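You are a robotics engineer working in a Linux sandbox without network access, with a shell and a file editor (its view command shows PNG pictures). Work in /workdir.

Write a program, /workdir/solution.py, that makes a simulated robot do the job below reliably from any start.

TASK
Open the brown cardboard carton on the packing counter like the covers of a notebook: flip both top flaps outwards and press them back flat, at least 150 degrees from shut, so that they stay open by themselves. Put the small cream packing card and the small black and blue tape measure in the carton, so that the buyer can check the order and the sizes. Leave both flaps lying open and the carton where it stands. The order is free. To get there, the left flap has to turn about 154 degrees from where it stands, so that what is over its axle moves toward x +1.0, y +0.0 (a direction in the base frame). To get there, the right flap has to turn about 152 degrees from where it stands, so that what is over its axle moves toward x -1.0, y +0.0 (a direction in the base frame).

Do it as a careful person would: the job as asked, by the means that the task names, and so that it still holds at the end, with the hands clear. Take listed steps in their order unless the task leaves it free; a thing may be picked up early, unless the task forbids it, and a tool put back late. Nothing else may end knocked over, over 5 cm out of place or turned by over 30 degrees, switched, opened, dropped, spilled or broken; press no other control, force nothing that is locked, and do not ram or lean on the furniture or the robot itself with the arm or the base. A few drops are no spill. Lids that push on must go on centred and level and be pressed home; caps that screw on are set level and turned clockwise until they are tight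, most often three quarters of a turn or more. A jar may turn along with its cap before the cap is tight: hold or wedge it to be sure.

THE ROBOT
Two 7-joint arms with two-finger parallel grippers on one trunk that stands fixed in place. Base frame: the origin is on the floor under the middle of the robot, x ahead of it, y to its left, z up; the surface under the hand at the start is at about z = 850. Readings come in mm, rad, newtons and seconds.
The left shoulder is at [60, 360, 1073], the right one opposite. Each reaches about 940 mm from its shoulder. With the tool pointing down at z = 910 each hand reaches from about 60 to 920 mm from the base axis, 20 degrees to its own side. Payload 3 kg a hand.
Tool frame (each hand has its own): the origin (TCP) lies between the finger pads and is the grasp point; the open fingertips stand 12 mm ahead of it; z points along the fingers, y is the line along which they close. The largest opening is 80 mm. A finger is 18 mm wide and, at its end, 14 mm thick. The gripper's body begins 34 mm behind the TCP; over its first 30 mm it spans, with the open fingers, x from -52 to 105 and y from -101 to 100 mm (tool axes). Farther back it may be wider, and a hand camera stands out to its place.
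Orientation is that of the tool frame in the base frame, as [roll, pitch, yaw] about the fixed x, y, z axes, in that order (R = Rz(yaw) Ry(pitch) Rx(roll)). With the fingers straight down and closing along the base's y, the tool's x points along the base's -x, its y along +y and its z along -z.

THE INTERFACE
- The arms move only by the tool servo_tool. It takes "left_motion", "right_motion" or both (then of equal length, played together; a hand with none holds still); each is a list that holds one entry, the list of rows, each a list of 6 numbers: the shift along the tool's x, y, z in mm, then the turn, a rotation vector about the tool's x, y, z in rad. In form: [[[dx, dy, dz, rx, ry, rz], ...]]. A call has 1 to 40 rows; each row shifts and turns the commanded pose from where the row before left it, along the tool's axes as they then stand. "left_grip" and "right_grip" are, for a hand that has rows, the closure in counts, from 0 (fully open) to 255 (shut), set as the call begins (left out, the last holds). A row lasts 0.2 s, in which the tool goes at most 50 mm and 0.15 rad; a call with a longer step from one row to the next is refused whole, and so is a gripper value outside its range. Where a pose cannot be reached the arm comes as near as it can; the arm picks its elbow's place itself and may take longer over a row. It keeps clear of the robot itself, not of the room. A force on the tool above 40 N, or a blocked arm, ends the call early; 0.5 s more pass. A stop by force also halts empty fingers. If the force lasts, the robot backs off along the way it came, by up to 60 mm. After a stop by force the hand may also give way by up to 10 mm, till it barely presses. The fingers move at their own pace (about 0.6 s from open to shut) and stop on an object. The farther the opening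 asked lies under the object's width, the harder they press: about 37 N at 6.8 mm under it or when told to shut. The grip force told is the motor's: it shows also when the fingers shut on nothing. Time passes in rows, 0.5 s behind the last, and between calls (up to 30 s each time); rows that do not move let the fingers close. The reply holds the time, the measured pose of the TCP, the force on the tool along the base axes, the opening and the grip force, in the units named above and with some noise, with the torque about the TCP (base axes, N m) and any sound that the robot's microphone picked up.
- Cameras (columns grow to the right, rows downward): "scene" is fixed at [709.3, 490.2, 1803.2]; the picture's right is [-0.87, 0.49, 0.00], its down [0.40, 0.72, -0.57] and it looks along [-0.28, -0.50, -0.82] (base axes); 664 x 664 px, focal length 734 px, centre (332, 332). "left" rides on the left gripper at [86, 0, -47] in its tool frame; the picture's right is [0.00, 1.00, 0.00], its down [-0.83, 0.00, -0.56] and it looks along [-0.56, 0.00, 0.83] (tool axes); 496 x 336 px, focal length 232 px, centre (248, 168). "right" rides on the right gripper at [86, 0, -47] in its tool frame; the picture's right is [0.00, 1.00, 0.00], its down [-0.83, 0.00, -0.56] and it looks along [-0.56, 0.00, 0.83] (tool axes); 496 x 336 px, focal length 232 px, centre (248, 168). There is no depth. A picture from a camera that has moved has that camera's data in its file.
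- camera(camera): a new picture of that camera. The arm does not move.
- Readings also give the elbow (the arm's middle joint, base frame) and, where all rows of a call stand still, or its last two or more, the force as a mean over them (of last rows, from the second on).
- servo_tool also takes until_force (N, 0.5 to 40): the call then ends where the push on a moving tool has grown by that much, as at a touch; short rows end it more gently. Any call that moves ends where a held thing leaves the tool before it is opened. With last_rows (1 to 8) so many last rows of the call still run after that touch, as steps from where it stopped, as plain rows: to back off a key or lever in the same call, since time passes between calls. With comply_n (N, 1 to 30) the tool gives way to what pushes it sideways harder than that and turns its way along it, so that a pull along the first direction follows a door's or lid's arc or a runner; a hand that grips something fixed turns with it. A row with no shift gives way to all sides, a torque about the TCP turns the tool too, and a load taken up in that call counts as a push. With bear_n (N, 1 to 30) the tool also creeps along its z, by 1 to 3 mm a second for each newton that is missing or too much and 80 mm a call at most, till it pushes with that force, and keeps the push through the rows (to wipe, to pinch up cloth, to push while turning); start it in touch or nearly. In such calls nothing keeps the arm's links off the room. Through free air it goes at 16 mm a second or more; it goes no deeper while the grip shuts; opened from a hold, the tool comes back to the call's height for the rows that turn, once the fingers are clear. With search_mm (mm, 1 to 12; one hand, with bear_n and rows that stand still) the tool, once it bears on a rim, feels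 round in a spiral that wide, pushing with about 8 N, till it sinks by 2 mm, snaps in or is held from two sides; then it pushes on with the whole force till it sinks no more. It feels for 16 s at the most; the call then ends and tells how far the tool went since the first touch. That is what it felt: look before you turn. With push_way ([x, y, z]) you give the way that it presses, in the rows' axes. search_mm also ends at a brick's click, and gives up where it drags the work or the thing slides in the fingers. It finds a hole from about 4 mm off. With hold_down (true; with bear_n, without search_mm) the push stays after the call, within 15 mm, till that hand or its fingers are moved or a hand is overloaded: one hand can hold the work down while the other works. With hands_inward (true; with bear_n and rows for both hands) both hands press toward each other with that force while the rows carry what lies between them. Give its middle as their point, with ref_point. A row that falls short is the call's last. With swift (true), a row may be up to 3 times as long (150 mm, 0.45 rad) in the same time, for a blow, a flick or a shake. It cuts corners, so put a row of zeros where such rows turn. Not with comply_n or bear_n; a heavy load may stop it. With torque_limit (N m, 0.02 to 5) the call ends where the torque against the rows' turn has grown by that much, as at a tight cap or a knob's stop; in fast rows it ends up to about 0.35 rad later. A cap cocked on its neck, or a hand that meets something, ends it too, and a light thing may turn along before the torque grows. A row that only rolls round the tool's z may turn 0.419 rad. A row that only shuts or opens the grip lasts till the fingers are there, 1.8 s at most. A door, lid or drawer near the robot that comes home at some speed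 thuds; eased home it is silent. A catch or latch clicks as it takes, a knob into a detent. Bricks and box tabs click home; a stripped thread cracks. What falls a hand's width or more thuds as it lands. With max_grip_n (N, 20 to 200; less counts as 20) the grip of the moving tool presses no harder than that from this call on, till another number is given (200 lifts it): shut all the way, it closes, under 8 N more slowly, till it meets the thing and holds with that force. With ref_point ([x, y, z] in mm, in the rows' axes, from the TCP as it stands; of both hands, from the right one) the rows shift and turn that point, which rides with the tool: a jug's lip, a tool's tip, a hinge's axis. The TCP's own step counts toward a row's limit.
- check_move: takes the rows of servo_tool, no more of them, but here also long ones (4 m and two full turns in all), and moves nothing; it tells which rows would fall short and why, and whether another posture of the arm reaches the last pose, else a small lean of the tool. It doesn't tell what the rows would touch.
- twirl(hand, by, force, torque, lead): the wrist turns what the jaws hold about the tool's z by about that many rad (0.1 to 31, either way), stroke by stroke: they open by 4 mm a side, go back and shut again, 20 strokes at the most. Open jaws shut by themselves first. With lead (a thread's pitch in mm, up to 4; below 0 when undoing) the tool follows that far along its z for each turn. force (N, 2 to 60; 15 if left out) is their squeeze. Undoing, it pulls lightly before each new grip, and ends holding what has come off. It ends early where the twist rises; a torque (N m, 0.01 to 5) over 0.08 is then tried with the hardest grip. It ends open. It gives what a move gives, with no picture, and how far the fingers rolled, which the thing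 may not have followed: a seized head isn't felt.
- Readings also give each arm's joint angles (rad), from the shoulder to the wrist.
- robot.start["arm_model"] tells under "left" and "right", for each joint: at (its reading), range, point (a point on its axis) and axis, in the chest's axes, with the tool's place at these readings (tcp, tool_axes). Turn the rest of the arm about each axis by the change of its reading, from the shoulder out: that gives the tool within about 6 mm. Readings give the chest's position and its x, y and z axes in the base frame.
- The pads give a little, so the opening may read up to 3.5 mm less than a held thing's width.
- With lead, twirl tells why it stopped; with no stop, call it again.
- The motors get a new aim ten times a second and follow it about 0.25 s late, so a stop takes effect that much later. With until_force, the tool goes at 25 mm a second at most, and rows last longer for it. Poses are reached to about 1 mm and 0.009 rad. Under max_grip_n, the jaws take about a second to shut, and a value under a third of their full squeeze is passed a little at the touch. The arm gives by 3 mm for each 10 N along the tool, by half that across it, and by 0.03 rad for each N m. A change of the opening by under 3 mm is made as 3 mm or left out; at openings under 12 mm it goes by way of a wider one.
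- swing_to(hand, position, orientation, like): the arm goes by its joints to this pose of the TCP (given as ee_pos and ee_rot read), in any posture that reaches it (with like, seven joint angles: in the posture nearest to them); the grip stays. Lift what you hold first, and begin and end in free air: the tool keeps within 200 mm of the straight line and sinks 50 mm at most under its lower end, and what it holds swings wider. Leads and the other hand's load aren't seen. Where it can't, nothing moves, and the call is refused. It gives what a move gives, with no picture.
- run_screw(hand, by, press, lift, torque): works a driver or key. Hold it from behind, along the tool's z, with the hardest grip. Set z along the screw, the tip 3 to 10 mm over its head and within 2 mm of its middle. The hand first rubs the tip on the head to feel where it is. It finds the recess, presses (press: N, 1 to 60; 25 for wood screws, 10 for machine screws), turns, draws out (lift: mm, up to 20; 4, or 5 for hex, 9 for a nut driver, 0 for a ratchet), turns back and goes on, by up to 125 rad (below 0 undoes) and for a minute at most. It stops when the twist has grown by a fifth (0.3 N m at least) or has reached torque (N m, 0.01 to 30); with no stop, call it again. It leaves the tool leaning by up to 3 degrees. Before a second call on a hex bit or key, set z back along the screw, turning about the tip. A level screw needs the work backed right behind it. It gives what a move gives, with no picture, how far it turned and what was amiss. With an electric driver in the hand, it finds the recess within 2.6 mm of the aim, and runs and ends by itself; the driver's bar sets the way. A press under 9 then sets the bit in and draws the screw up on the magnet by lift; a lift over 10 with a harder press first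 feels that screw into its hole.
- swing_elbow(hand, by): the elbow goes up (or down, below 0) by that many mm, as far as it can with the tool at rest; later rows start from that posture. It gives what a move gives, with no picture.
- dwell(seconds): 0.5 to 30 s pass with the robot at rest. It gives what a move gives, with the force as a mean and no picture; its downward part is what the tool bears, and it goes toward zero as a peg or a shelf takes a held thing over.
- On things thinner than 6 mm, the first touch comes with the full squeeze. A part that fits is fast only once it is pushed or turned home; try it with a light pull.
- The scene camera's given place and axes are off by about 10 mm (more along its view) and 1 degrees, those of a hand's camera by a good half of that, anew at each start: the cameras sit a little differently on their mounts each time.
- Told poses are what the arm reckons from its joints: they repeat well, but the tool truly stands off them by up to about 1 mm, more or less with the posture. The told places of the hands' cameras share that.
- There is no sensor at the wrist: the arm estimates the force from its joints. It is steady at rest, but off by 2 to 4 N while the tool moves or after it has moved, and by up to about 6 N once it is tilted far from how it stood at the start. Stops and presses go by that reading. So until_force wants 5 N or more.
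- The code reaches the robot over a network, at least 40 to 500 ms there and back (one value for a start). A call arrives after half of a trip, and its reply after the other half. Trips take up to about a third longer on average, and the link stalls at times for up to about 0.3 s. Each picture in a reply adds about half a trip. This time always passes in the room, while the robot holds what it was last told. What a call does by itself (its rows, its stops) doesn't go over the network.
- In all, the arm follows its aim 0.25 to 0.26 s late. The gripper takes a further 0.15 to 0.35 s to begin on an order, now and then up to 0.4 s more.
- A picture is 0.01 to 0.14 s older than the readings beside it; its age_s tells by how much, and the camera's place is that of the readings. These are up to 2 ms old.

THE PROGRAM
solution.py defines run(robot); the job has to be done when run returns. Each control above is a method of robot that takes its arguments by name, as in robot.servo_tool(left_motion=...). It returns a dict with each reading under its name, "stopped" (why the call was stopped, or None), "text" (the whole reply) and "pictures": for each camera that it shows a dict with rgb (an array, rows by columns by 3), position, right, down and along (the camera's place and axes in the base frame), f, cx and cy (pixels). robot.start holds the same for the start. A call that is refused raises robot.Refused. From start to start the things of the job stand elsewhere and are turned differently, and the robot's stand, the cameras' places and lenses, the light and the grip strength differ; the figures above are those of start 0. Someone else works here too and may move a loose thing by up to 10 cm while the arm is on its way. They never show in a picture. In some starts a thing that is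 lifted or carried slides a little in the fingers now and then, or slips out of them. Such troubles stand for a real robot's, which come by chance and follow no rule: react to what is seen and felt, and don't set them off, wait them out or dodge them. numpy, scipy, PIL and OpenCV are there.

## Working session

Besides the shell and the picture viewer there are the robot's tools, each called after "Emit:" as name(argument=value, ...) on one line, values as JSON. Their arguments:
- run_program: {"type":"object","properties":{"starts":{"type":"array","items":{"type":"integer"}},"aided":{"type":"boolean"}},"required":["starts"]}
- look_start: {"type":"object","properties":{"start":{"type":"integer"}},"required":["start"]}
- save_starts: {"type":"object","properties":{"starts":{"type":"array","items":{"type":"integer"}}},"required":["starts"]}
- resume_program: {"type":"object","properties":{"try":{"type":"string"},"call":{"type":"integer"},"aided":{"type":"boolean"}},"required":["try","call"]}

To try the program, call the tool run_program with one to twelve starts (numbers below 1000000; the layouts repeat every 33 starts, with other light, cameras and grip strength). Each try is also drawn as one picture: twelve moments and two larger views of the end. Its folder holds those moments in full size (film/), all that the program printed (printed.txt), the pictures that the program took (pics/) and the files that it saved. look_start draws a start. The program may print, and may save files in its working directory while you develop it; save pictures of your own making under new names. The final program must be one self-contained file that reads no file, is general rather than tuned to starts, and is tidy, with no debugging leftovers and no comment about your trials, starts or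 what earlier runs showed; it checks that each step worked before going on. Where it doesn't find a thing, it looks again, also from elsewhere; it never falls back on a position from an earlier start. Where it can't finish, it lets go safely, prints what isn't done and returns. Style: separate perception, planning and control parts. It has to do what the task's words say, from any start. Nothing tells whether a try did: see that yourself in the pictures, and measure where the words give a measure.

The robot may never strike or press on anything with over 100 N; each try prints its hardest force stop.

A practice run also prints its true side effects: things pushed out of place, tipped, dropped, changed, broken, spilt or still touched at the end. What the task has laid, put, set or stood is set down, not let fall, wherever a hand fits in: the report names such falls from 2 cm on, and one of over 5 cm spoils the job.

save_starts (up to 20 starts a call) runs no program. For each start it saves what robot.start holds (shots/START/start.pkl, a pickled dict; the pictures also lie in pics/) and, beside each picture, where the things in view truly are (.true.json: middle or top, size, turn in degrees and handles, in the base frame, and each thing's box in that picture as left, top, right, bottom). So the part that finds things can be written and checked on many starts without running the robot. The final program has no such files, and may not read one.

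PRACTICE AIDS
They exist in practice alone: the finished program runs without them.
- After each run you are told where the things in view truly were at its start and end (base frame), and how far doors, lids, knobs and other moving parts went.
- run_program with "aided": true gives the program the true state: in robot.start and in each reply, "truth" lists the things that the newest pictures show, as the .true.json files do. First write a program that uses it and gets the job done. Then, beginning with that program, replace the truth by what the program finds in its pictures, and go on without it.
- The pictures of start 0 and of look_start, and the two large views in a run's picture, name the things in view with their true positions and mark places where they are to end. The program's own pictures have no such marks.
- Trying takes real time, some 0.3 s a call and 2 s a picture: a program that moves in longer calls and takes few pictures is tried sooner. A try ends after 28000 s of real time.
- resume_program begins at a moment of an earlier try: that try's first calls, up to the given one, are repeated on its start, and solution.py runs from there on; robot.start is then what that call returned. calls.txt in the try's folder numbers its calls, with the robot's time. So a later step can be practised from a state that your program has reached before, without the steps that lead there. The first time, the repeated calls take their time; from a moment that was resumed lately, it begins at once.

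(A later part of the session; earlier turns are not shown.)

```bash
cd /workdir/dev; cat src/10_view.py src/11_things.py
```

```text
# ======================================================================================
# Perception
# ======================================================================================

def sample(image, pixels):
    """The image's values at a two-dimensional array of pixels; 0 outside of it."""
    return cv2.remap(image, pixels.astype(np.float32), None, cv2.INTER_LINEAR)


def ramp(value, low, high):
    return np.clip((value - low) / (high - low), 0.0, 1.0).astype(np.float32)


class Lens(NamedTuple):
    """How a hand camera differs from its data: a shift and a turn in its axes, and its colour cast."""
    mount: np.ndarray = np.zeros(6)
    tint: np.ndarray = np.ones(3)


class View:
    """A hand camera's picture, with its colours scaled so that the counter's white is (1, 1, 1)."""

    def __init__(self, picture, hand, opening, lens):
        self.rgb = cv2.GaussianBlur(np.asarray(picture["rgb"], np.float32), (0, 0), 0.7)
        self.hand, self.opening, self.focal = hand, opening, float(picture["f"])
        self.middle = np.array([picture["cx"], picture["cy"]]) - 0.5
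        told_axes = np.column_stack([picture[name] for name in ("right", "down", "along")])
        self.told = Pose(np.array(picture["position"], float), Rotation.from_matrix(told_axes).as_matrix())
        self.clear = self._clear_of_fingers(opening)
        self.pale = self.rgb[(self.rgb.min(2) > np.maximum(0.7 * self.rgb.max(2), 70)) & (self.clear > 0)]
        self.white = np.percentile(self.pale.max(1), 60) if len(self.pale) > 3000 else 220.0
        self.mount(lens.mount)
        self.balance(lens.tint)

    def mount(self, mount):
        self.position = self.told.position + self.told.axes @ mount[:3]
        self.axes = self.told.axes @ turn(mount[3:])

    def balance(self, tint):
        self.colour = (self.rgb / (self.white * tint)).astype(np.float32)

    def _clear_of_fingers(self, opening):
        """1 where the picture shows the room, 0 where it may show the hand's own fingers."""
        clear = np.ones(self.rgb.shape[:2], np.float32)
        for side in (-1, 1):
            corners = np.array([(x, side * (opening / 2 + y), z) for x in (-16, 16)
                                for y, z in ((-8, 17), (22, 17), (-8, -16), (40, -34), (-2, -34))])
            local = (corners - CAMERA_PLACE) @ CAMERA_AXES
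            pixels = self.middle + self.focal * local[:, :2] / local[:, 2:]
            cv2.fillConvexPoly(clear, cv2.convexHull(pixels.astype(np.int32)), 0.0)
        return clear

    def without(self, hulls):
        """The same view, with what these convex bodies cover left out."""
        view = copy.copy(self)
        view.clear = self.clear.copy()
        for hull in hulls:
            pixels = np.clip(self.project(hull), -1e4, 1e4).astype(np.int32)
            cv2.fillConvexPoly(view.clear, cv2.convexHull(pixels), 0.0)
        return view

    def within(self, pose):
        """The same view, in the frame of a pose."""
        view = copy.copy(self)
        view.position, view.axes = pose.local(self.position), pose.axes.T @ self.axes
        return view

    def project(self, points):
        local = (points - self.position) @ self.axes
        return self.middle + self.focal * local[..., :2] / np.maximum(local[..., 2:], 1.0)

    def rays(self, pixels):
        flat = (pixels - self.middle) / self.focal
        return np.concatenate([flat, np.ones_like(flat[..., :1])], axis=-1) @ self.axes.T

    def on_level(self, pixels, z):
        rays = self.rays(pixels)
        return self.position + rays * (z - self.position[2]) / np.minimum(rays[..., 2:], -0.05)

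    def pixels_per_mm(self, point):
        return self.focal / np.linalg.norm(point - self.position)


def colour_cast(views):
    pale = np.concatenate([view.pale[view.pale.max(1) > 0.8 * view.white] for view in views])
    pale = pale[pale.max(1) < 250]
    if len(pale) < 1000:
        return np.ones(3)
    tint = np.median(pale / pale.max(1, keepdims=True), axis=0)
    return tint / tint.max()


def shared_features(views):
    """For each pair of views: both, and the pixels at which they show the same features."""
    sift = cv2.SIFT_create(contrastThreshold=0.015)
    features = []
    for view in views:
        keys, descriptors = sift.detectAndCompute(view.rgb.mean(2).astype(np.uint8), view.clear.astype(np.uint8))
        if len(keys) > 1:
            features.append((view, np.array([key.pt for key in keys]) - 0.25, descriptors))
    pairs = []
    for (view_a, pixels_a, marks_a), (view_b, pixels_b, marks_b) in itertools.combinations(features, 2):
        matches = cv2.BFMatcher().knnMatch(marks_a, marks_b, k=2)
        good = np.array([(a.queryIdx, a.trainIdx) for a, b in matches if a.distance < 0.75 * b.distance])
        if len(good) and np.linalg.norm(view_a.position - view_b.position) > 40:
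            pairs.append((view_a, view_b, pixels_a[good[:, 0]], pixels_b[good[:, 1]]))
    return pairs


def find_pads(views):
    """The pixel amid the dark pads of the shut fingers, which stay put while the room changes; or None."""
    brightest = np.max([view.rgb.mean(2) / view.white for view in views], axis=0)
    dark = ndimage.binary_opening((brightest < 0.5) & (views[0].clear == 0), iterations=5)
    expected = views[0].project(views[0].told.position + views[0].told.axes @ PADS)
    pixel = np.array(ndimage.center_of_mass(dark)[::-1]) if dark.any() else None
    return pixel if pixel is not None and np.linalg.norm(pixel - expected) < 40 else None


def calibrate(views):
    """Find both hands' lenses, and apply them to the views.

    The rays of shared features have to meet, and the finger pads have to show where they are.
    """
    pairs = shared_features(views)
    shut = [[view for view in views if view.hand == hand and view.opening < 2] for hand in HANDS]
    pads = [(some[0], pixel) for some in shut if len(some) > 2 and (pixel := find_pads(some)) is not None]
    spread = np.array([5.0] * 3 + [deg(0.5)] * 3)

    def mounts(scaled):
        return dict(zip(HANDS, scaled.reshape(2, 6) * spread))

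    def misses(scaled):
        for view in views:
            view.mount(mounts(scaled)[view.hand])
        result = [0.5 * scaled]
        for view, pixel in pads:
            result.append(np.tile(0.2 * (view.project(view.told.position + view.told.axes @ PADS) - pixel), 40))
        for a, b, pixels_a, pixels_b in pairs:
            rays_a, rays_b, base = a.rays(pixels_a), b.rays(pixels_b), b.position - a.position
            plane_a, plane_b = np.cross(base, rays_a), np.cross(base, rays_b)
            slope = np.hypot(np.linalg.norm(plane_a @ b.axes[:, :2], axis=1),
                             np.linalg.norm(plane_b @ a.axes[:, :2], axis=1))
            result.append(a.focal * np.sum(plane_a * rays_b, axis=1) / slope)
        return np.concatenate(result)

    scaled = np.zeros(12)
    for tolerance in (3.0, 1.0, 0.4):
        scaled = least_squares(misses, scaled, loss="cauchy", f_scale=tolerance).x
    lenses = {hand: Lens(mount, colour_cast([view for view in views if view.hand == hand]))
              for hand, mount in mounts(scaled).items()}
    for view in views:
        view.mount(lenses[view.hand].mount)
        view.balance(lenses[view.hand].tint)
    return lenses


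def warmth(view):
    """High on cardboard and on the card; linear in the colours, so that blur does not shift its edges."""
    return view.colour[..., 1] - view.colour[..., 2]


def pale_warmth(view):
    """High on the card; lower on a floor of the same hue."""
    return warmth(view) * ramp(view.colour[..., 1], 0.35, 0.7)


def cardboard(view):
    red, green, blue = np.moveaxis(view.colour, 2, 0)
    return ramp((red - blue) / (red + 0.12), 0.12, 0.5) * ramp((green - blue) / (red + 0.12), 0.02, 0.1)


def unlettered(image):
    return cv2.morphologyEx(image, cv2.MORPH_CLOSE, np.ones((5, 5)))


def cream(view):
    red, green, blue = np.moveaxis(view.colour, 2, 0)
    yellow = ramp((green - blue) / (green + 0.05), 0.015, 0.06) * ramp(blue / (red + 0.01), 0.55, 0.7)
    return unlettered(yellow * ramp(green, 0.35, 0.55))


def black_or_blue(view):
    red, _, blue = np.moveaxis(view.colour, 2, 0)
    return ramp(red, 0.7, 0.2) * ramp((red - blue) / (red + 0.12), 0.35, 0.15)


def blueness(view):
    red, _, blue = np.moveaxis(view.colour, 2, 0)
    return ramp((blue - red) / (blue + 0.1), 0.15, 0.35)


def silhouette(view, hull):
    """Points along the outline of a convex body, as weights on its corners, and the outline's normals there."""
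    pixels = view.project(hull)
    ring = cv2.convexHull(pixels.astype(np.float32), returnPoints=False)[:, 0]
    corners, weights, normals = np.eye(len(hull)), [], []
    for i, j in zip(ring, np.roll(ring, -1)):
        fewest = np.sqrt(np.linalg.norm(hull[j] - hull[i]))
        count = int(np.clip(np.linalg.norm(pixels[j] - pixels[i]) / 8, fewest, 3 * fewest))
        part = (np.arange(count)[:, None] + 0.5) / count
        weights.append((1 - part) * corners[i] + part * corners[j])
        normals.append(np.tile(unit(pixels[j] - pixels[i] + 1e-9)[::-1] * [1, -1], (count, 1)))
    return np.concatenate(weights), np.concatenate(normals)


def across_outline(view, image, points, normals, steps):
    """The image at these steps (in pixels) out from each point of an outline, and which points are in view."""
    lines = view.project(points)[:, None] + normals[:, None] * steps[:, None]
    return sample(image, lines), sample(view.clear, lines).min(1) > 0.99


def stands_out(views, images, hull, margin, shifts=np.zeros((1, 3))):
    """For each shift of a body: by how much the images are higher just inside of its outline than just outside."""
    total, count = 0.0, 10
    for view, image in zip(views, images):
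        weights, normals = silhouette(view, hull)
        steps = np.array([-1, 1]) * max(margin * view.pixels_per_mm(hull.mean(0)), 2.0)
        points = (weights @ hull + shifts[:, None]).reshape(-1, 3)
        values, seen = across_outline(view, image, points, np.tile(normals, (len(shifts), 1)), steps)
        total = total + ((values[:, 0] - values[:, 1]) * seen).reshape(len(shifts), -1).sum(1)
        count = count + seen.reshape(len(shifts), -1).sum(1)
    return total / count


def edge_offsets(view, image, points, normals, reach):
    """How far out from each point the image falls off, whether it does, and whether the point is in view."""
    reach = np.ceil(max(reach * view.pixels_per_mm(points.mean(0)), 2.0))
    steps = np.arange(-reach - 2, reach + 2.1, 0.5)
    profile, seen = across_outline(view, image, points, normals, steps)
    fall = profile[:, :-8] - profile[:, 8:]
    best = np.argmax(fall * (1 - 0.2 * np.abs(steps[4:-4]) / reach), axis=1)
    window = profile[np.arange(len(points))[:, None], best[:, None] + np.arange(9)]
    drops = np.maximum(window[:, :-1] - window[:, 1:], 0) + 1e-6
    offsets = steps[best] + drops @ (np.arange(8) + 0.5) * 0.5 / drops.sum(1)
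    return offsets, seen & (window[:, 0] - window[:, -1] > np.maximum(0.35 * window[:, 0], 0.03)), seen


def fit_outline(views, images, guess, spreads, hulls_of, reaches):
    """Change the fields of `guess` that `spreads` names, till its outline lies on the images' edges.

    Gives the result and the share of its outline in view that lies on an edge.
    """
    first, spread = np.array([getattr(guess, name) for name in spreads]), np.array(list(spreads.values()))

    def model(scaled):
        return replace(guess, **dict(zip(spreads, first + scaled * spread)))

    def misses(scaled, targets):
        hulls = hulls_of(model(scaled))
        return np.concatenate([scaled] + [np.sum((view.project(weights @ hulls[part]) - pixels) * normals, axis=1)
                                          for view, part, weights, pixels, normals in targets])

    scaled = np.zeros(len(spreads))
    for reach in reaches:
        targets, in_view = [], 0
        for (view, image), (part, hull) in itertools.product(zip(views, images), enumerate(hulls_of(model(scaled)))):
            weights, normals = silhouette(view, hull)
            offsets, found, seen = edge_offsets(view, image, weights @ hull, normals, reach)
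            pixels = view.project(weights @ hull) + offsets[:, None] * normals
            targets.append((view, part, weights[found], pixels[found], normals[found]))
            in_view += seen.sum()
        scaled = least_squares(misses, scaled, args=(targets,), loss="cauchy", f_scale=reach / 5).x
    tolerance = max(1.5, 3.0 * max(view.pixels_per_mm(hulls_of(guess)[0].mean(0)) for view in views))
    return model(scaled), np.sum(np.abs(misses(scaled, targets)[len(spreads):]) < tolerance) / max(in_view, 30)


def level_grid(low, high, pitch, z):
    x, y = np.meshgrid(np.arange(low[0], high[0], pitch), np.arange(low[1], high[1], pitch), indexing="ij")
    return np.stack([x, y, np.full(x.shape, z)], axis=-1)


def blobs(views, images, low, high, z, least_width):
    """The patches that the images agree on at a height, each as x, y, short side, long side, yaw of the short side."""
    pitch = 3.0
    grid = level_grid(low, high, pitch, z)
    total, count = 0.0, 0.0
    for view, image in zip(views, images):
        pixels = view.project(grid)
        seen = sample(view.clear, pixels) > 0.99
        total, count = total + sample(image, pixels) * seen, count + seen
    mask = ndimage.binary_closing(total > 0.55 * np.maximum(count, 1), iterations=3)
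    labels, number = ndimage.label(ndimage.binary_opening(mask, iterations=int(least_width / pitch / 2)))
    result = []
    for label in range(1, number + 1):
        (x, y), (a, b), angle = cv2.minAreaRect(grid[labels == label][:, :2].astype(np.float32))
        result.append((x, y, min(a, b), max(a, b), folded(deg(angle) + (np.pi / 2 if a > b else 0))))
    return result


def best_fit(fits, least_support):
    thing, support = max(fits, key=lambda fit: fit[1], default=(None, 0.0))
    return thing if support > least_support else None


def colour_share(views, colour, points, if_hidden):
    """How much of what the views show of these points has a colour."""
    coloured, seen = 3.0 * if_hidden, 3.0
    for view in views:
        pixels = view.project(points[None])
        clear = sample(view.clear, pixels)
        coloured, seen = coloured + np.sum(clear * (sample(colour(view), pixels) > 0.3)), seen + clear.sum()
    return coloured / seen


def fit_carton(views, guess):
    """One view cannot tell the flaps' angles well, so it leaves them as they are."""
    images, spreads = [warmth(view) for view in views], {"x": 30, "y": 30, "yaw": 0.2}
    if len(views) > 1:
        spreads.update(plus_angle=0.3, minus_angle=0.3)
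        for side in (-1, 1):
            angles = np.append(guess.angle(side), deg(np.arange(0, 171, 5)))
            flaps = [guess.with_angle(side, angle).flap(side) for angle in angles]
            scores = np.concatenate([stands_out(views, images, flap, 8.0) for flap in flaps])
            if scores.max() > max(1.3 * scores[0], 0.08):
                guess = guess.with_angle(side, angles[scores.argmax()])
    carton, support = fit_outline(views, images, guess, spreads, lambda carton: carton.hulls()[1:], (16, 8, 4, 4))
    brown = min(colour_share(views, cardboard, patch(carton.flap(side), 30.0), 1) for side in (-1, 1))
    return carton, support * min(brown / 0.6, 1.0)


def brown_patches(views):
    patches = blobs(views, [cardboard(view) for view in views], (100, -700), (1150, 800), HINGE + 8, 40)
    return sorted((patch for patch in patches if patch[3] > 250), key=lambda patch: -patch[2] * patch[3])


def find_carton(views, last=None):
    """The carton with its flaps' angles: near where it was last seen, or else wherever it stands."""
    carton = best_fit([fit_carton(views, last)], 0.55) if last else None
    if carton or len(views) < 2:
        return carton
    guesses = []
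    for x, y, _, _, yaw in brown_patches(views):
        yaws = (last.yaw, last.yaw + folded(yaw - last.yaw)) if last else (yaw,)
        shifts = np.arange(-1.5, 1.6, 0.25) * FLAP_WIDTH if last else (0,)
        guesses += [Carton(*(np.array([x, y]) + shift * heading(yaw)[:2]), yaw, 0.2, 0.2)
                    for yaw, shift in itertools.product(yaws, shifts)]
    return best_fit([fit_carton(views, guess) for guess in guesses], 0.55)


def places(views, scene):
    """Where a loose thing may lie, as views, corners and height: in or on the carton, and on the counter."""
    middle = scene.carton.middle[:2]
    around = [view.without(scene.carton.hulls()) for view in views]
    return [(views, middle - 300, middle + 300, SHIRTS), (around, (scene.edge, -900), (scene.wall, 900), TOP)]


def fit_card(views, images, guess, hull_of=Card.hull):
    spreads = {"x": 30, "y": 30, "yaw": 0.3}
    card, support = fit_outline(views, images, guess, spreads, lambda card: [hull_of(card)], (18, 9, 4, 4))
    return replace(card, yaw=folded(card.yaw)), support


def fit_lying_card(views, guess, carton):
    if guess.level == TOP:
        return fit_card(views, [unlettered(pale_warmth(view)) for view in views], guess)
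    return fit_card(views, [cream(view) for view in views], guess, lambda card: carton.draped(card.hull()))


def card_guesses(views, low, high, level):
    patches = blobs(views, [cream(view) for view in views], low, high, level, 25)
    return [Card(x, y, yaw, level) for x, y, short, long, yaw in patches if 70 < long < 170 and short < 110]


def search_card(views, scene):
    for some, low, high, level in places(views, scene):
        for guess in card_guesses(some, low, high, level):
            if scene.carton.bears(guess) if level == SHIRTS else not scene.carton.holds(guess):
                card, support = fit_lying_card(some, guess, scene.carton)
                if max(colour_share([view], cream, patch(card.hull()), 0) for view in some) > 0.45:
                    yield card, support


def find_card(views, scene, last=None):
    """The card: near where it is expected, or else wherever it lies, even if glare hides it in most of the views."""
    return (last and best_fit([fit_lying_card(views, last, scene.carton)], 0.6)
            or best_fit(search_card(views, scene), 0.5)
            or best_fit([fit for view in views for fit in search_card([view], scene)], 0.65))


def find_held_card(view, pose):
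    """The corners, in the tool frame, of the card in the fingers of a hand at this pose; or None."""
    between_pads = Pose(pose.position, np.roll(pose.axes, 1, axis=1))
    views = [view.without(pose.placed(hand_corners(SHUT))).within(between_pads)]
    guesses = [replace(guess, yaw=guess.yaw + twist) for guess in card_guesses(views, (-100, -170), (170, 170), 0.0)
               for twist in deg([0, -25, 25, 90])]
    fits = [fit_card(views, [cream(view)], guess) for guess in guesses]
    card = best_fit([fit for fit in fits if fit[0].gaps(np.zeros((1, 3))) < 15], 0.6)
    return card and np.roll(card.hull(), -1, axis=1)


def fit_tape(views, images, guess):
    return fit_outline(views, images, guess, {"x": 30, "y": 30, "yaw": 0.5}, lambda tape: [tape.hull()], (8, 5, 4, 4))


def shows_blue(views, tape):
    points = tape.middle + (tape.hull() - tape.middle) * np.linspace(0.1, 1, 10)[:, None, None]
    return max(sample(blueness(view), view.project(points)).mean() for view in views) > 0.02


def best_outline(views, images, seed):
    """The place near a seed, and the yaw, at which the tape measure's outline stands out the most."""
    shifts = level_grid((-30, -30), (31, 31), 5.0, 0.0).reshape(-1, 3)
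    tapes = [replace(seed, yaw=yaw) for yaw in deg(np.arange(0, 180 if seed.upright else 360, 15))]
    scores = np.array([stands_out(views, images, tape.hull(), 5.0, shifts) for tape in tapes])
    tape, shift = np.unravel_index(scores.argmax(), scores.shape)
    return replace(tapes[tape], x=seed.x + shifts[shift, 0], y=seed.y + shifts[shift, 1])


def find_tape(views, scene, last=None):
    """The tape measure: near where it is expected, or else wherever it stands or lies."""
    images, found = [black_or_blue(view) for view in views], []
    solid = [ramp(image, 0.1, 0.7) for image in images]

    def showing(tape, masked):
        return [part if scene.carton.may_hide(tape.middle, view.position) else view for view, part in zip(views, masked)]

    for masked, low, high, level in places(views, scene):
        seeds = []
        for upright in (True, False):
            patches = blobs(masked, solid, low, high, Tape(0, 0, 0, level, upright).middle[2], 15)
            seeds += [Tape(x, y, yaw, level, upright) for x, y, _, long, yaw in patches if 35 < long < 130]
        seeds = [seed for seed in seeds if shows_blue(masked, seed)]
        if last and last.level == level:
            if tape := best_fit([fit_tape(showing(last, masked), images, last)], 0.8):
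                return tape
            seeds += [replace(last, upright=upright) for upright in (True, False)]
        for seed in seeds:
            some = showing(seed, masked)
            tape, support = fit_tape(some, images, best_outline(some, images, seed))
            found.append((tape, support * stands_out(some, images, tape.hull(), 4.0)[0]))
    return best_fit(found, 0.22)


FINDERS = {"carton": lambda views, scene, last: find_carton(views, last), "tape": find_tape, "card": find_card}
```

```bash
cd /workdir/dev; cat src/12_room.py src/20_plan.py
```

```text
def find_counter(views):
    """The x of the counter's front edge and of the wall behind it, or None."""
    pitch = 2.0
    grid = level_grid((150, -650), (1250, 500), pitch, TOP)
    steps, ridges = [], []
    for view in views:
        pixels = view.project(grid)
        seen = ndimage.minimum_filter1d(sample(view.clear, pixels), 15, axis=0) > 0.99
        level = np.log(sample(view.colour.mean(2), pixels) + 0.1)
        step = ndimage.gaussian_filter1d(level, 1.0, axis=0, order=1)
        ridge = ndimage.gaussian_filter1d(level, 2.0, axis=0, order=2)
        steps.append(np.where(seen, np.clip(step, -0.03, 0.03), np.nan))
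        ridges.append(np.where(seen, np.clip(ridge, -0.004, 0.004), np.nan))
    x = grid[:, 0, 0]

    def profile(images):
        stack = np.concatenate(images, axis=1)
        return np.nansum(stack, axis=1) / (np.isfinite(stack).sum(1) + 100)

    front = profile(steps) * (x < 650)
    if front.max() < 0.008:
        return None
    near = np.abs(x - x[front.argmax()]) <= 3 * pitch
    edge = np.average(x[near], weights=np.maximum(front[near] - 0.5 * front.max(), 0))
    return edge, x[np.argmax(profile(ridges) * (x > edge + 400))]


def agreement(views, images, grid):
    """How well the fine detail of the images matches at each point of a level grid."""
    total, own, count = 0.0, 0.0, 0.0
    for view, image in zip(views, images):
        pixels = view.project(grid)
        seen = cv2.blur(sample(view.clear, pixels), (9, 9)) > 0.99
        detail = sample(image, pixels)
        detail -= cv2.blur(detail, (7, 7))
        detail *= (seen / np.sqrt(cv2.blur((detail ** 2).sum(2), (7, 7)) + 0.02 ** 2))[..., None]
        total, own, count = total + detail, own + (detail ** 2).sum(2), count + seen
    shared = cv2.blur((total ** 2).sum(2) - own, (7, 7)) / np.maximum(count * (count - 1), 1)
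    return np.where(count >= 3, shared - 0.6 / np.maximum(count, 1), 0).astype(np.float32)


def find_clutter(views, edge, wall):
    """Points on what stands on the counter: where the views agree, and most see nothing better along their rays."""
    pitch, low = 3.0, np.array([edge + 10, -750])
    floor = np.array([(x, y, TOP) for x in (edge - 250, edge + 4) for y in (-250, 250)])
    views = [view.without([floor + (view.position[1] + y) * LEFT for y in (-450, 0, 450)]) for view in views]
    grids = [level_grid(low, (wall - 20, 800), pitch, z) for z in TOP + np.arange(0, 250, 8.0)]
    images = [np.log(view.colour + 0.15) @ np.array([[0.33, 0.7], [0.33, 0], [0.33, -0.7]], np.float32) for view in views]
    scores = [agreement(views, images, grid) for grid in grids]
    points = np.concatenate([grid[score > 0.2] for grid, score in zip(grids, scores)])
    values = np.concatenate([score[score > 0.2] for score in scores])
    votes = np.zeros(len(points))
    for view in views:
        rows, columns = view.clear.shape
        pixels = np.mgrid[:columns:2, :rows:2].T
        best = np.max([sample(score, (view.on_level(pixels, grid[0, 0, 2])[..., 1::-1] - low[::-1]) / pitch)
                       for grid, score in zip(grids, scores)], axis=0)
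        at = (view.project(points) / 2).T[::-1]
        rival = ndimage.map_coordinates(best * view.clear[::2, ::2], at, order=1)
        votes += (rival > 0) * np.where(values > 0.85 * rival, 1.0, -2.0)
    points = points[(votes > 0) & (points[:, 2] > TOP + 10)]
    return points[cKDTree(points).query_ball_point(points, 14.0, return_length=True) >= 18]


def find_marks(views, edge, wall):
    """Points where most views show detail on the plain counter, as on things too low to count as clutter."""
    grid, count, marked = level_grid((edge + 14, -800), (wall - 20, 800), 3.0, TOP + 2), 0, 0
    for view in views:
        pixels = view.project(grid)
        seen = cv2.blur(sample(view.clear, pixels), (7, 7)) > 0.99
        slope = ndimage.gaussian_gradient_magnitude(np.log(sample(view.colour.mean(2), pixels) + 0.1), 1.0)
        count, marked = count + seen, marked + (seen & (slope > 0.025))
    return grid[::2, ::2][(marked > 0.65 * np.maximum(count, 2))[::2, ::2]]


def foreign(points, scene):
    """The points that belong to none of the things of the job."""
    other = np.any(np.abs(scene.carton.local(points)) > np.array([HALF_WIDTH, HALF_LENGTH]) + 22, axis=1)
    if scene.tape:
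        other &= np.linalg.norm((points - scene.tape.middle)[:, :2], axis=1) > 52
    if scene.card:
        other &= scene.card.gaps(points) > 10
    return points[other]


def columns_under(points):
    tops = {}
    for x, y, z in points:
        cell = (round(x / 12) * 12, round(y / 12) * 12)
        tops[cell] = max(z, tops.get(cell, TOP))
    return np.array([(x, y, z) for (x, y), top in tops.items() for z in np.arange(top, TOP, -25)]).reshape(-1, 3)


# ======================================================================================
# Planning
# ======================================================================================

WRIST_REACH = (205.0, 715.0)    # how near to its shoulder, and how far from it, an arm takes its wrist
WRIST_BEHIND, WRIST_ASIDE = 210.0, 88.0     # of the TCP and of the tool's axis
HOOK_LEAN, SWING_LEAN = deg(20), deg(45)    # of the fingers, as they hook a flap and as they swing it
OVERHANG = 31.0                 # of the card, over the counter's edge
SCOOP_SKEWS = deg([30, 40, 46, 50, -30, -40, -46])
SCOOP_TILT = deg(35)
SCOOP_DEPTH, HELD_DEPTH = 12.0, 8.0     # of the TCP beyond the card's edge: aimed at, and once it is gripped
SCOOP_OFFSET = 26.0             # of the TCP from the card's middle, toward the wrist
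STAND_PLACE, STAND_TILT, STAND_GAP = 157.0, deg(84), 3.0    # as the card is let go: along the carton, and over its floor
WIPE_BEYOND = 8.0               # how far within a flap's hinge a card that lies on it is drawn


class Plan(NamedTuple):
    """Legs of poses for one hand. The first leg is the one pose where it waits, clear of everything."""
    hand: str
    legs: list
    opening: float
    cost: float
    room: float
    goal: object = None

    @property
    def start(self):
        return self.legs[0][0]

    @property
    def path(self):
        return [pose for leg in self.legs for pose in leg]


def leaning(way, lean):
    """Tool axes with the camera toward `way` and the fingers pointing down and, by `lean`, that way too."""
    return frame(way * np.sin(lean) - UP * np.cos(lean), way)


def tool_pose(point, axes, tool_point):
    """The pose that puts this point of the tool at that point of the room."""
    return Pose(point - axes @ np.array(tool_point, float), axes)


def camera_pose(position, target, yaw):
    """The pose from which the hand's camera looks at a spot of the counter, the picture's top toward `yaw`."""
    position = np.array(position, float)
    along = unit(at_height(target, TOP) - position)
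    return tool_pose(position, frame(along, np.cross(-heading(yaw), along)) @ CAMERA_AXES.T, CAMERA_PLACE)


def watch_poses(x, y):
    """Where the hands wait, out of each other's way, and see a carton that stands at x, y."""
    return {hand: camera_pose((min(x - 130, 480), y + side * 370, 1340), (x + 30, y + side * 60), deg(180 - side * 55))
            for hand, side in zip(HANDS, (1, -1))}


def watch_pose_on(hand, carton, point):
    """The pose that turns a waiting hand's camera to a point over the carton."""
    eye = watch_poses(carton.x, carton.y)[hand].placed(CAMERA_PLACE)
    target = eye + (point - eye) * (eye[2] - TOP) / (eye[2] - point[2])
    return camera_pose(eye, target, deg(125 if hand == "left" else 235))


def first_poses():
    return {"left": camera_pose((400, 170, 1340), (600, 140), np.pi),
            "right": camera_pose((400, -360, 1330), (560, -290), np.pi)}


def survey_poses(x, y, number):
    """Pairs of poses that show the whole counter round a carton at x, y; each number gives other ones."""
    shift = number * np.array([-20.0, 45.0 * (-1) ** number, -10.0])
    table = (((530, 110, 120, 150, 155), (530, -430, 40, -370, 210)),
             ((540, 380, 120, 260, 205), (540, -150, 110, -170, 165)),
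             ((380, 330, 60, 260, 175), (380, -170, 60, -120, 195)))
    return [{hand: camera_pose(np.array([place_x, y + place_y, 1325]) + shift, (x + aim_x, y + aim_y), deg(yaw))
             for hand, (place_x, place_y, aim_x, aim_y, yaw) in zip(HANDS, row)} for row in table] + [watch_poses(x, y)]


def spot_pose(spot, middle_y, number):
    """A pose for the hand on its side that shows a spot amid the picture; each number gives another one."""
    place = np.array([np.clip(spot[0], 400, 520), spot[1], 1290]) + 80 * heading(number * deg(120))
    return {"left" if spot[1] > middle_y else "right": camera_pose(place, spot, np.pi)}


def hand_boxes(opening):
    """The hand as boxes in its tool frame, each as its low and its high corner: the body, and the fingers."""
    body = [((-20, -100, -100), (20, 100, -34)), ((-32, -60, -110), (32, 60, -65)),
            ((-54, -17, -89), (-20, 17, -53)), ((20, -10, -90), (76, 10, -62)), ((76, -15, -85), (113, 15, -45)),
            ((-78, 12, -168), (-12, 78, -102)), ((-45, -45, -160), (45, 45, -100)), ((-55, -55, -310), (55, 55, -160))]
    finger = np.array([((-9, 0, -6), (9, 15, TIP)), ((-9, 3, -14), (9, 21, -6)), ((-11, 8, -34), (11, 26, -14))])
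    finger = finger + [0, opening / 2, 0]
    return np.array(body, float), np.concatenate([finger, np.sort(finger * [1, -1, 1], axis=1)])


@cache
def hand_corners(opening):
    return np.array([list(itertools.product(*box.T)) for box in np.concatenate(hand_boxes(opening))])


def obstacles(scene, carton=True, tape=True):
    parts = [scene.clutter]
    if carton:
        parts.append(scene.carton.points())
    if tape and scene.known("tape"):
        parts.append(scene.tape.hull())
    return np.concatenate(parts)


def clearance(scene, points, path, opening, load=None):
    """The least distance along a path, up to 40 mm, of the hand and its load from the points and the furniture."""
    body, fingers = hand_boxes(opening)
    boxes = np.concatenate([body, fingers] + ([[(load.min(0), load.max(0))]] if load is not None else []))
    corners = np.concatenate([list(itertools.product(*box.T)) for box in body])
    least = 40.0
    for pose in path[:1] + in_steps(path, 25.0, 0.2):
        local = pose.local(points)
        local = local[np.all((local > boxes[:, 0].min(0) - least) & (local < boxes[:, 1].max(0) + least), axis=1)]
        gaps = np.maximum(boxes[:, :1] - local, local - boxes[:, 1:])
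        distances = np.linalg.norm(np.maximum(gaps, 0), axis=2) + np.minimum(gaps.max(2), 0)
        x, _, z = (pose.position + corners @ pose.axes.T).T
        counter = np.maximum(scene.edge - x, z - TOP)
        handles = np.maximum(scene.edge - HANDLE_DEPTH - x, z - HANDLE_TOP)
        least = min(distances.min(initial=least), counter.min(), handles.min(), scene.wall - x.max())
        if least < 0:
            break
    return least


def arch(start, goal, least_height, long_way):
    """The way from one pose to another that crosses at this height at least, turning the short or the long way."""
    begin, end = (at_height(pose.position, max(pose.position[2], least_height)) for pose in (start, goal))
    twist = start.turn_to(goal)
    roll = -np.sign(twist[2]) * 2 * np.pi * long_way * UP
    return [Pose(begin + part * (end - begin), start.axes @ turn(part * twist) @ turn(part * roll))
            for part in np.linspace(0, 1, 5)] + [goal]


def routes(scene, start, goal, opening, load=None):
    """The lowest ways to a pose that clear whatever lies between."""
    if start.distance(goal) < 40:
        yield [goal]
        return
    points = obstacles(scene)
    needed = min(25.0, *(clearance(scene, points, [pose], opening, load) - 2 for pose in (start, goal)))
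    for long_way in (False, True):
        for rise in (0, 40, 90, 150, 220, 300):
            route = arch(start, goal, min(start.position[2], goal.position[2]) + rise, long_way)
            if clearance(scene, points, [start] + route, opening, load) >= needed:
                yield route
                break


def wrist_distance(pose, shoulder):
    x, y, z = pose.local(shoulder)
    return np.hypot(z + WRIST_BEHIND, np.hypot(x, y) - WRIST_ASIDE)


def twist_from_rest(pose, shoulder):
    """About how far the last joint stands from the middle of its range, for a tool that points down."""
    return abs(yaw_between(turn(np.pi / 4 * UP) @ (pose.position - shoulder), -pose.axes[:, 0]))


def price(scene, plan):
    """A plan's own cost, raised for an arm near the end of its reach and for little room."""
    if plan.room <= 0:
        return np.inf
    reach = [wrist_distance(pose, scene.shoulders[plan.hand]) for pose in plan.path]
    beyond = max(WRIST_REACH[0] - min(reach), max(reach) - WRIST_REACH[1])
    strain = 1.5 * max(0, beyond + 40) + 20 * max(0, beyond)
    return plan.cost + strain + 3 * max(0, 20 - plan.room) + 30 * max(0, 6 - plan.room)


def best_price(scene, plans):
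    return min([3000.0] + [price(scene, plan) for plan in plans])


def ranked(scene, plans, hands_at):
    """The plans that leave room for the hand, the most promising first."""
    return sorted((plan for plan in plans if plan.room > 0),
                  key=lambda plan: price(scene, plan) + 0.05 * hands_at[plan.hand].distance(plan.start))


def flap_legs(carton, side, offset):
    """Wait above a flap's free edge, dip beside it, hook under it, swing it over, press it flat, and leave.

    The poses are those of the shut fingertips' leading edge, out from the hinge and up. Once the flap
    is hooked, that edge keeps to the flap's own circle till the flap is steep enough to slide on it.
    """
    way, angle = side * carton.across, max(carton.angle(side), deg(1))

    def pose(out, up, lean):
        point = carton.point(side * HALF_WIDTH, offset, HINGE + up) + out * way
        return tool_pose(point, leaning(way, lean), (FINGER_HALF_WIDTH, 0, TIP))

    def polar(radius, bearing):
        return np.array([-radius * np.cos(bearing), radius * np.sin(bearing)])

    if angle < deg(30):
        out, underside = polar(FLAP_WIDTH, angle) - [0, BOARD / 2]
        heel = 2 * FINGER_HALF_WIDTH * np.sin(HOOK_LEAN)
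        beside_flap = carton.angle(-side) < deg(30)
        up = max(underside - 8, BOARD / 2 + heel) if beside_flap else SHIRTS - HINGE + heel
        dip, hook = (out - 9, up), (out + (underside - up) * np.tan(HOOK_LEAN) + 3, up)
    else:
        dip, hook = polar(FLAP_WIDTH + 8, angle - deg(20)), polar(80, angle - deg(20))
    radius, first = np.hypot(*hook), np.arctan2(hook[1], -hook[0])
    turned = np.array([part for part in (3, 6, 10, 15, 20, 26, *range(35, 170, 12)) if first + deg(part) < deg(153)])
    radii = np.minimum(radius, np.interp(turned, (0, 10, 25, 45, 90), (radius, radius - 0.5, radius - 4, radius - 12, 80)))
    leans = np.interp(turned, (0, 30), (HOOK_LEAN, SWING_LEAN))
    swing = [pose(*polar(r, first + deg(part)), lean) for r, part, lean in zip(radii, turned, leans)]
    down, flat = pose(*dip, HOOK_LEAN), pose(75, 29, SWING_LEAN)
    return [[pose(dip[0], dip[1] + 125, deg(30))], [down.shifted(35 * UP)], [down], [pose(*hook, HOOK_LEAN)],
            swing, [flat], [flat.shifted(90 * UP)]]


def flap_plans(scene, side):
    points = obstacles(scene, carton=False)
    for offset in (0, -35, 35, -70, 70, -105, 105):
        legs = flap_legs(scene.carton, side, offset)
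        room = clearance(scene, points, [pose for leg in legs for pose in leg], SHUT)
        for hand in HANDS:
            yield Plan(hand, legs, SHUT, 0.3 * abs(offset) + 30 * twist_from_rest(legs[0][0], scene.shoulders[hand]), room)


def tape_grasps(scene):
    """Wait above the tape measure, and come down with the fingers on both sides of it."""
    tape, points = scene.tape, obstacles(scene, tape=False)
    if tape.upright:
        grips = [(0, TAPE_THICKNESS, height, 2.0 * (height - 46)) for height in (46, 52, 58, 63)] + [(1, TAPE_LENGTH, 41, 90)]
    else:
        grips = [(0, TAPE_HEIGHT, 17, 0), (1, TAPE_LENGTH, 17, 40)]
    for (quarter, width, height, cost), half, lean in itertools.product(grips, (0, 1), deg([0, 20, -20, 35, 50])):
        axes = leaning(heading(tape.yaw + quarter * np.pi / 2 + half * np.pi), lean)
        grasp, opening = Pose(at_height(tape.middle, tape.level + height), axes), min(WIDE, width + 22)
        legs = [[grasp.shifted(-75 * axes[:, 2])], [grasp]]
        room = clearance(scene, points, [legs[0][0], grasp], opening)
        for hand in HANDS:
            yield Plan(hand, legs, opening, cost + 60 * abs(lean) + 15 * twist_from_rest(grasp, scene.shoulders[hand]), room)


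def tape_places(scene, pick, tape):
    """Stand the tape measure on the shirts in a corner of the carton, where it does not hinder what is left to do."""
    carton, points, grasp = scene.carton, obstacles(scene), pick.legs[1][0]
    for side, end in itertools.product((-1, 1), (-1, 1)):
        if carton.angle(side) < deg(120):
            continue
        plans = []
        for quarter in range(4):
            depth = (TAPE_THICKNESS if tape.upright else TAPE_HEIGHT, TAPE_LENGTH)[quarter % 2]
            x, y, _ = carton.point(side * 56, end * (SHIRTS_HALF_LENGTH - 18 - depth / 2), 0)
            goal = replace(tape, x=x, y=y, yaw=carton.yaw + quarter * np.pi / 2, level=SHIRTS)
            down = grasp.carried(tape, goal)
            legs = [[down.shifted(45 * UP)], [down], [down.shifted(-70 * down.axes[:, 2])]]
            cost = 0.2 * grasp.distance(down) + 15 * twist_from_rest(down, scene.shoulders[pick.hand])
            room = clearance(scene, points, [legs[0][0], down], pick.opening)
            plans.append(Plan(pick.hand, legs, pick.opening, cost, room, goal))
        after = replace(scene, tape=plans[1].goal, unseen=set())
        extra = 200 * (scene.packed("card") and scene.card.gaps(after.tape.hull()).min() < 10)
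        if carton.angle(-side) < FLAP_OPEN:
            extra += best_price(after, flap_plans(after, -side))
        yield from (plan._replace(cost=plan.cost + extra) for plan in plans)


def tape_picks(scene):
    """The grasps, each dearer by what it then costs its hand to put the tape measure in."""
    grasps, lifted = list(tape_grasps(scene)), replace(scene, unseen=scene.unseen | {"tape"})
    for hand in HANDS:
        own = [grasp for grasp in grasps if grasp.hand == hand]
        extra = best_price(lifted, tape_places(lifted, min(own, key=partial(price, scene)), scene.tape))
        yield from (grasp._replace(cost=grasp.cost + extra) for grasp in own)


def flaps_before_tape(scene, sides):
    """Which of these flaps to open before the tape measure is taken, and in what order.

    An open flap may cover it on the counter; in the carton it may be in the way of opening the other.
    """
    def total(order):
        state, cost = scene, 0.0
        for side in order:
            cost += best_price(state, flap_plans(state, side))
            state = replace(state, carton=state.carton.with_angle(side, FLAP_FLAT))
            cost += max(0, 180 - np.linalg.norm((patch(state.carton.flap(side)) - scene.tape.middle)[:, :2], axis=1).min())
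        return cost + best_price(state, tape_picks(state))

    return min((order for count in range(len(sides) // 2, 3) for order in itertools.permutations(sides, count)), key=total)


def card_track(scene, goal):
    """The places through which to slide the card to its goal, and the room that it has on that way."""
    card, points = scene.card, np.concatenate([obstacles(scene), scene.marks])
    points = points[(points[:, 2] < TOP + 40) & (card.gaps(points) > 4) & (card.gaps(points) < 400)]

    def room(track):
        return min(replace(b, x=x, y=y).gaps(points).min(initial=30.0) for a, b in zip([card] + track, track)
                   for x, y in np.linspace((a.x, a.y), (b.x, b.y), 12)[1:])

    halfway = (card.x + goal.x) / 2
    tracks = [[goal], [replace(goal, x=card.x), goal], [replace(goal, x=halfway, y=card.y), goal]]
    return max(((track, room(track)) for track in tracks), key=lambda way: min(way[1], 12))


def card_strokes(scene, goal, hand):
    """Press on the card with both fingertips, and draw it toward its goal.

    It goes over the edge only if it lies square, under fingers that are wide apart on its far part.
    The other holds are for getting it out of a tight place.
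    """
    card, points = scene.card, obstacles(scene)
    goal = replace(goal, yaw=card.yaw + np.clip(goal.yaw - card.yaw, -deg(45), deg(45)))
    near_edge = replace(goal, x=max(goal.x, scene.edge + 55))
    kinds = [(WIDE, goal if abs(card.yaw) < deg(12) else near_edge, [(24, 0, 0, 0), (10, 0, 0, 28)])]
    if np.linalg.norm(card.middle - near_edge.middle) > 30 and card.x > scene.edge + 45:
        kinds.append((26.0, near_edge, [(0, aside, twist, 140 + 30 * abs(twist))
                                        for aside in (0, 30, -30) for twist in deg(np.arange(-135, 136, 45))]))
    for opening, end, holds in kinds:
        track, _ = card_track(scene, end)
        for (back, aside, twist, cost), lean in itertools.product(holds, deg([30, 15, 0, -15])):
            spot = card.middle + back * heading(card.yaw) + aside * heading(card.yaw + np.pi / 2) + 4 * UP
            touch = tool_pose(spot, leaning(-heading(card.yaw + twist), lean), (-np.sign(lean) * FINGER_HALF_WIDTH, 0, TIP))
            slide = [touch.carried(card, place) for place in track]
            legs = [[touch.shifted(100 * UP)], [touch], slide, [slide[-1].shifted(100 * UP)]]
            room = clearance(scene, points, [legs[0][0], touch] + slide, opening)
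            yield Plan(hand, legs, opening, cost + 60 * abs(lean - deg(30)), room, end)


def card_grip(yaw, tilt, skew, facing):
    """Tool axes for a card that slopes down by `tilt` toward `yaw`.

    Within its plane, the fingers point `skew` to the left of that; the camera is on their left (`facing` 1) or right.
    """
    level = frame(heading(yaw + skew), heading(yaw + skew + facing * np.pi / 2))
    return turn(tilt * heading(yaw + np.pi / 2)) @ level


def card_scoops(scene, card, hands=HANDS):
    """Bring the lower finger under the card's overhang, lift it a little, and (once gripped) take it over the counter.

    The hand comes from the side where there is no room for it between the counter and the shoulder.
    """
    points, inward, along = obstacles(scene), heading(card.yaw), heading(card.yaw + np.pi / 2)
    slope = turn(SCOOP_TILT * along) @ inward
    for skew, (rise, far) in itertools.product(SCOOP_SKEWS, ((90, 100), (150, 70))):
        aside = -np.sign(skew) * along
        rim = card.middle - CARD_WIDTH / 2 * inward + SCOOP_OFFSET * aside
        touch = Pose(rim + WIDE / 2 * np.cross(slope, along) + SCOOP_DEPTH * slope,
                     card_grip(card.yaw, SCOOP_TILT, skew, np.sign(skew)))
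        under, back = touch.shifted(-7 * UP), 15 * aside - 34 * inward
        legs = [[under.shifted(back + 70 * UP + 15 * aside)], [under.shifted(back), under], [touch.shifted(14 * UP)],
                [touch.shifted(z * UP + x * inward) for z, x in ((30, 6), (rise - 20, 30), (rise, far))]]
        room = min(clearance(scene, points, legs[0] + legs[1] + legs[2], WIDE),
                   clearance(scene, points, legs[2] + legs[3], SHUT, scooped_card(skew)))
        for hand in hands:
            yield Plan(hand, legs, WIDE, 200 * (hand == "left") + 20 * (skew < 0) + 0.3 * rise, room, (card, skew))


def card_stations(scene):
    """Places along the counter's edge to which the card can be slid, and from which it can be scooped up."""
    for shift in np.arange(-216, 217, 18):
        goal = Card(scene.edge + CARD_WIDTH / 2 - OVERHANG, scene.card.y + shift, 0.0, TOP)
        _, room = card_track(scene, goal)
        for plan in card_scoops(scene, goal) if room > -15 else ():
            yield plan._replace(cost=plan.cost + 0.2 * abs(shift) + 3 * max(0, 15 - room) + 30 * max(0, 3 - room))


def scooped_card(skew):
    """Where the card's corners are in the tool frame, once it is scooped up."""
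    middle = (CARD_WIDTH / 2 - HELD_DEPTH) * AHEAD + np.sign(skew) * SCOOP_OFFSET * LEFT
    return rectangle(middle, CARD_WIDTH / 2 * AHEAD, CARD_LENGTH / 2 * LEFT) @ card_grip(0.0, 0.0, skew, np.sign(skew))


def card_shows(scene, hand, skew):
    """Hold the card over the carton, its face toward the other hand's camera."""
    spot = scene.carton.point(-30, 0, 1060)
    for shift, swing in itertools.product((0, 50), deg([0, 20, -20])):
        position = spot - shift * unit(at_height(spot - scene.shoulders[hand], 0))
        yaw = yaw_between(AHEAD, position - scene.shoulders[hand]) + np.sign(skew) * swing
        pose = Pose(position, card_grip(yaw, SCOOP_TILT, skew, np.sign(skew)))
        room = clearance(scene, obstacles(scene), [pose], SHUT, scooped_card(skew))
        yield Plan(hand, [[pose]], SHUT, 0.2 * shift + 40 * abs(swing), room)


def card_places(scene, hand, held, facing):
    """Stand the held card on the carton's floor, between the shirts and an end wall, and leave it leaning on that wall.

    On the soft shirts, an edge of it would dig in or spring away.
    """
    carton, points = scene.carton, obstacles(scene)
    for end, inward, across in itertools.product((-1, 1), (True, False), (0, -30, 30)):
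        yaw = carton.yaw + end * (-1 if inward else 1) * np.pi / 2
        spot = carton.point(across, end * STAND_PLACE, 0)
        for skew in deg(np.arange(-60, 61, 5)):
            axes = card_grip(yaw, STAND_TILT, skew, facing)
            corners = held @ axes.T
            middle = corners.mean(0)
            height = middle[2] - corners[:, 2].min()
            down = Pose(at_height(spot - (middle @ carton.across) * carton.across, FLOOR + STAND_GAP - corners[:, 2].min()), axes)
            if down.placed(hand_corners(AJAR))[:-6, :, 2].min() < HINGE + 7 or height > CARD_LENGTH / 2 + 4:
                continue
            legs = [[down.shifted(110 * UP)], [down], [down.shifted(100 * UP)]]
            room = clearance(scene, points, [legs[0][0], down], AJAR)
            cost = 5 * (height - CARD_WIDTH / 2) + 60 * (not inward) + 0.3 * abs(across) + 20 * twist_from_rest(down, scene.shoulders[hand])
            yield Plan(hand, legs, AJAR, cost, room, Card(*spot[:2], carton.yaw + np.pi / 2, FLOOR))


def card_wipes(scene):
    """Press on the outermost part of a card that lies on a flap, and draw it over the hinge onto the shirts."""
    carton, card = scene.carton, scene.card
    side, face = np.sign(carton.local(card.middle)[0]), patch(card.hull(), 2.0)
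    outs = side * carton.local(face)[:, 0] - HALF_WIDTH
    spot, inward = face[outs > outs.max() - 14].mean(0), -side * carton.across
    hinge = spot + max(0, side * carton.local(spot)[0] - HALF_WIDTH) * inward
    shift = (outs.max() + WIPE_BEYOND) * inward
    goal = replace(card, x=card.x + shift[0], y=card.y + shift[1])
    points = obstacles(scene, carton=False)
    for way, lean in itertools.product((inward, -inward), deg([15, 30, 45])):
        track = [tool_pose(point, leaning(way, lean), (-FINGER_HALF_WIDTH, 0, TIP))
                 for point in (carton.draped(spot) + 4 * UP, at_height(hinge, HINGE + 5), at_height(spot + shift, HINGE + 2))]
        legs = [[track[0].shifted(100 * UP)], track[:1], track[1:], [track[-1].shifted(100 * UP)]]
        room = clearance(scene, points, [legs[0][0]] + track, SHUT)
        for hand in HANDS:
            cost = 60 * abs(lean - deg(15 if way is inward else 35)) + 30 * twist_from_rest(track[0], scene.shoulders[hand])
            yield Plan(hand, legs, SHUT, cost, room, goal)
```

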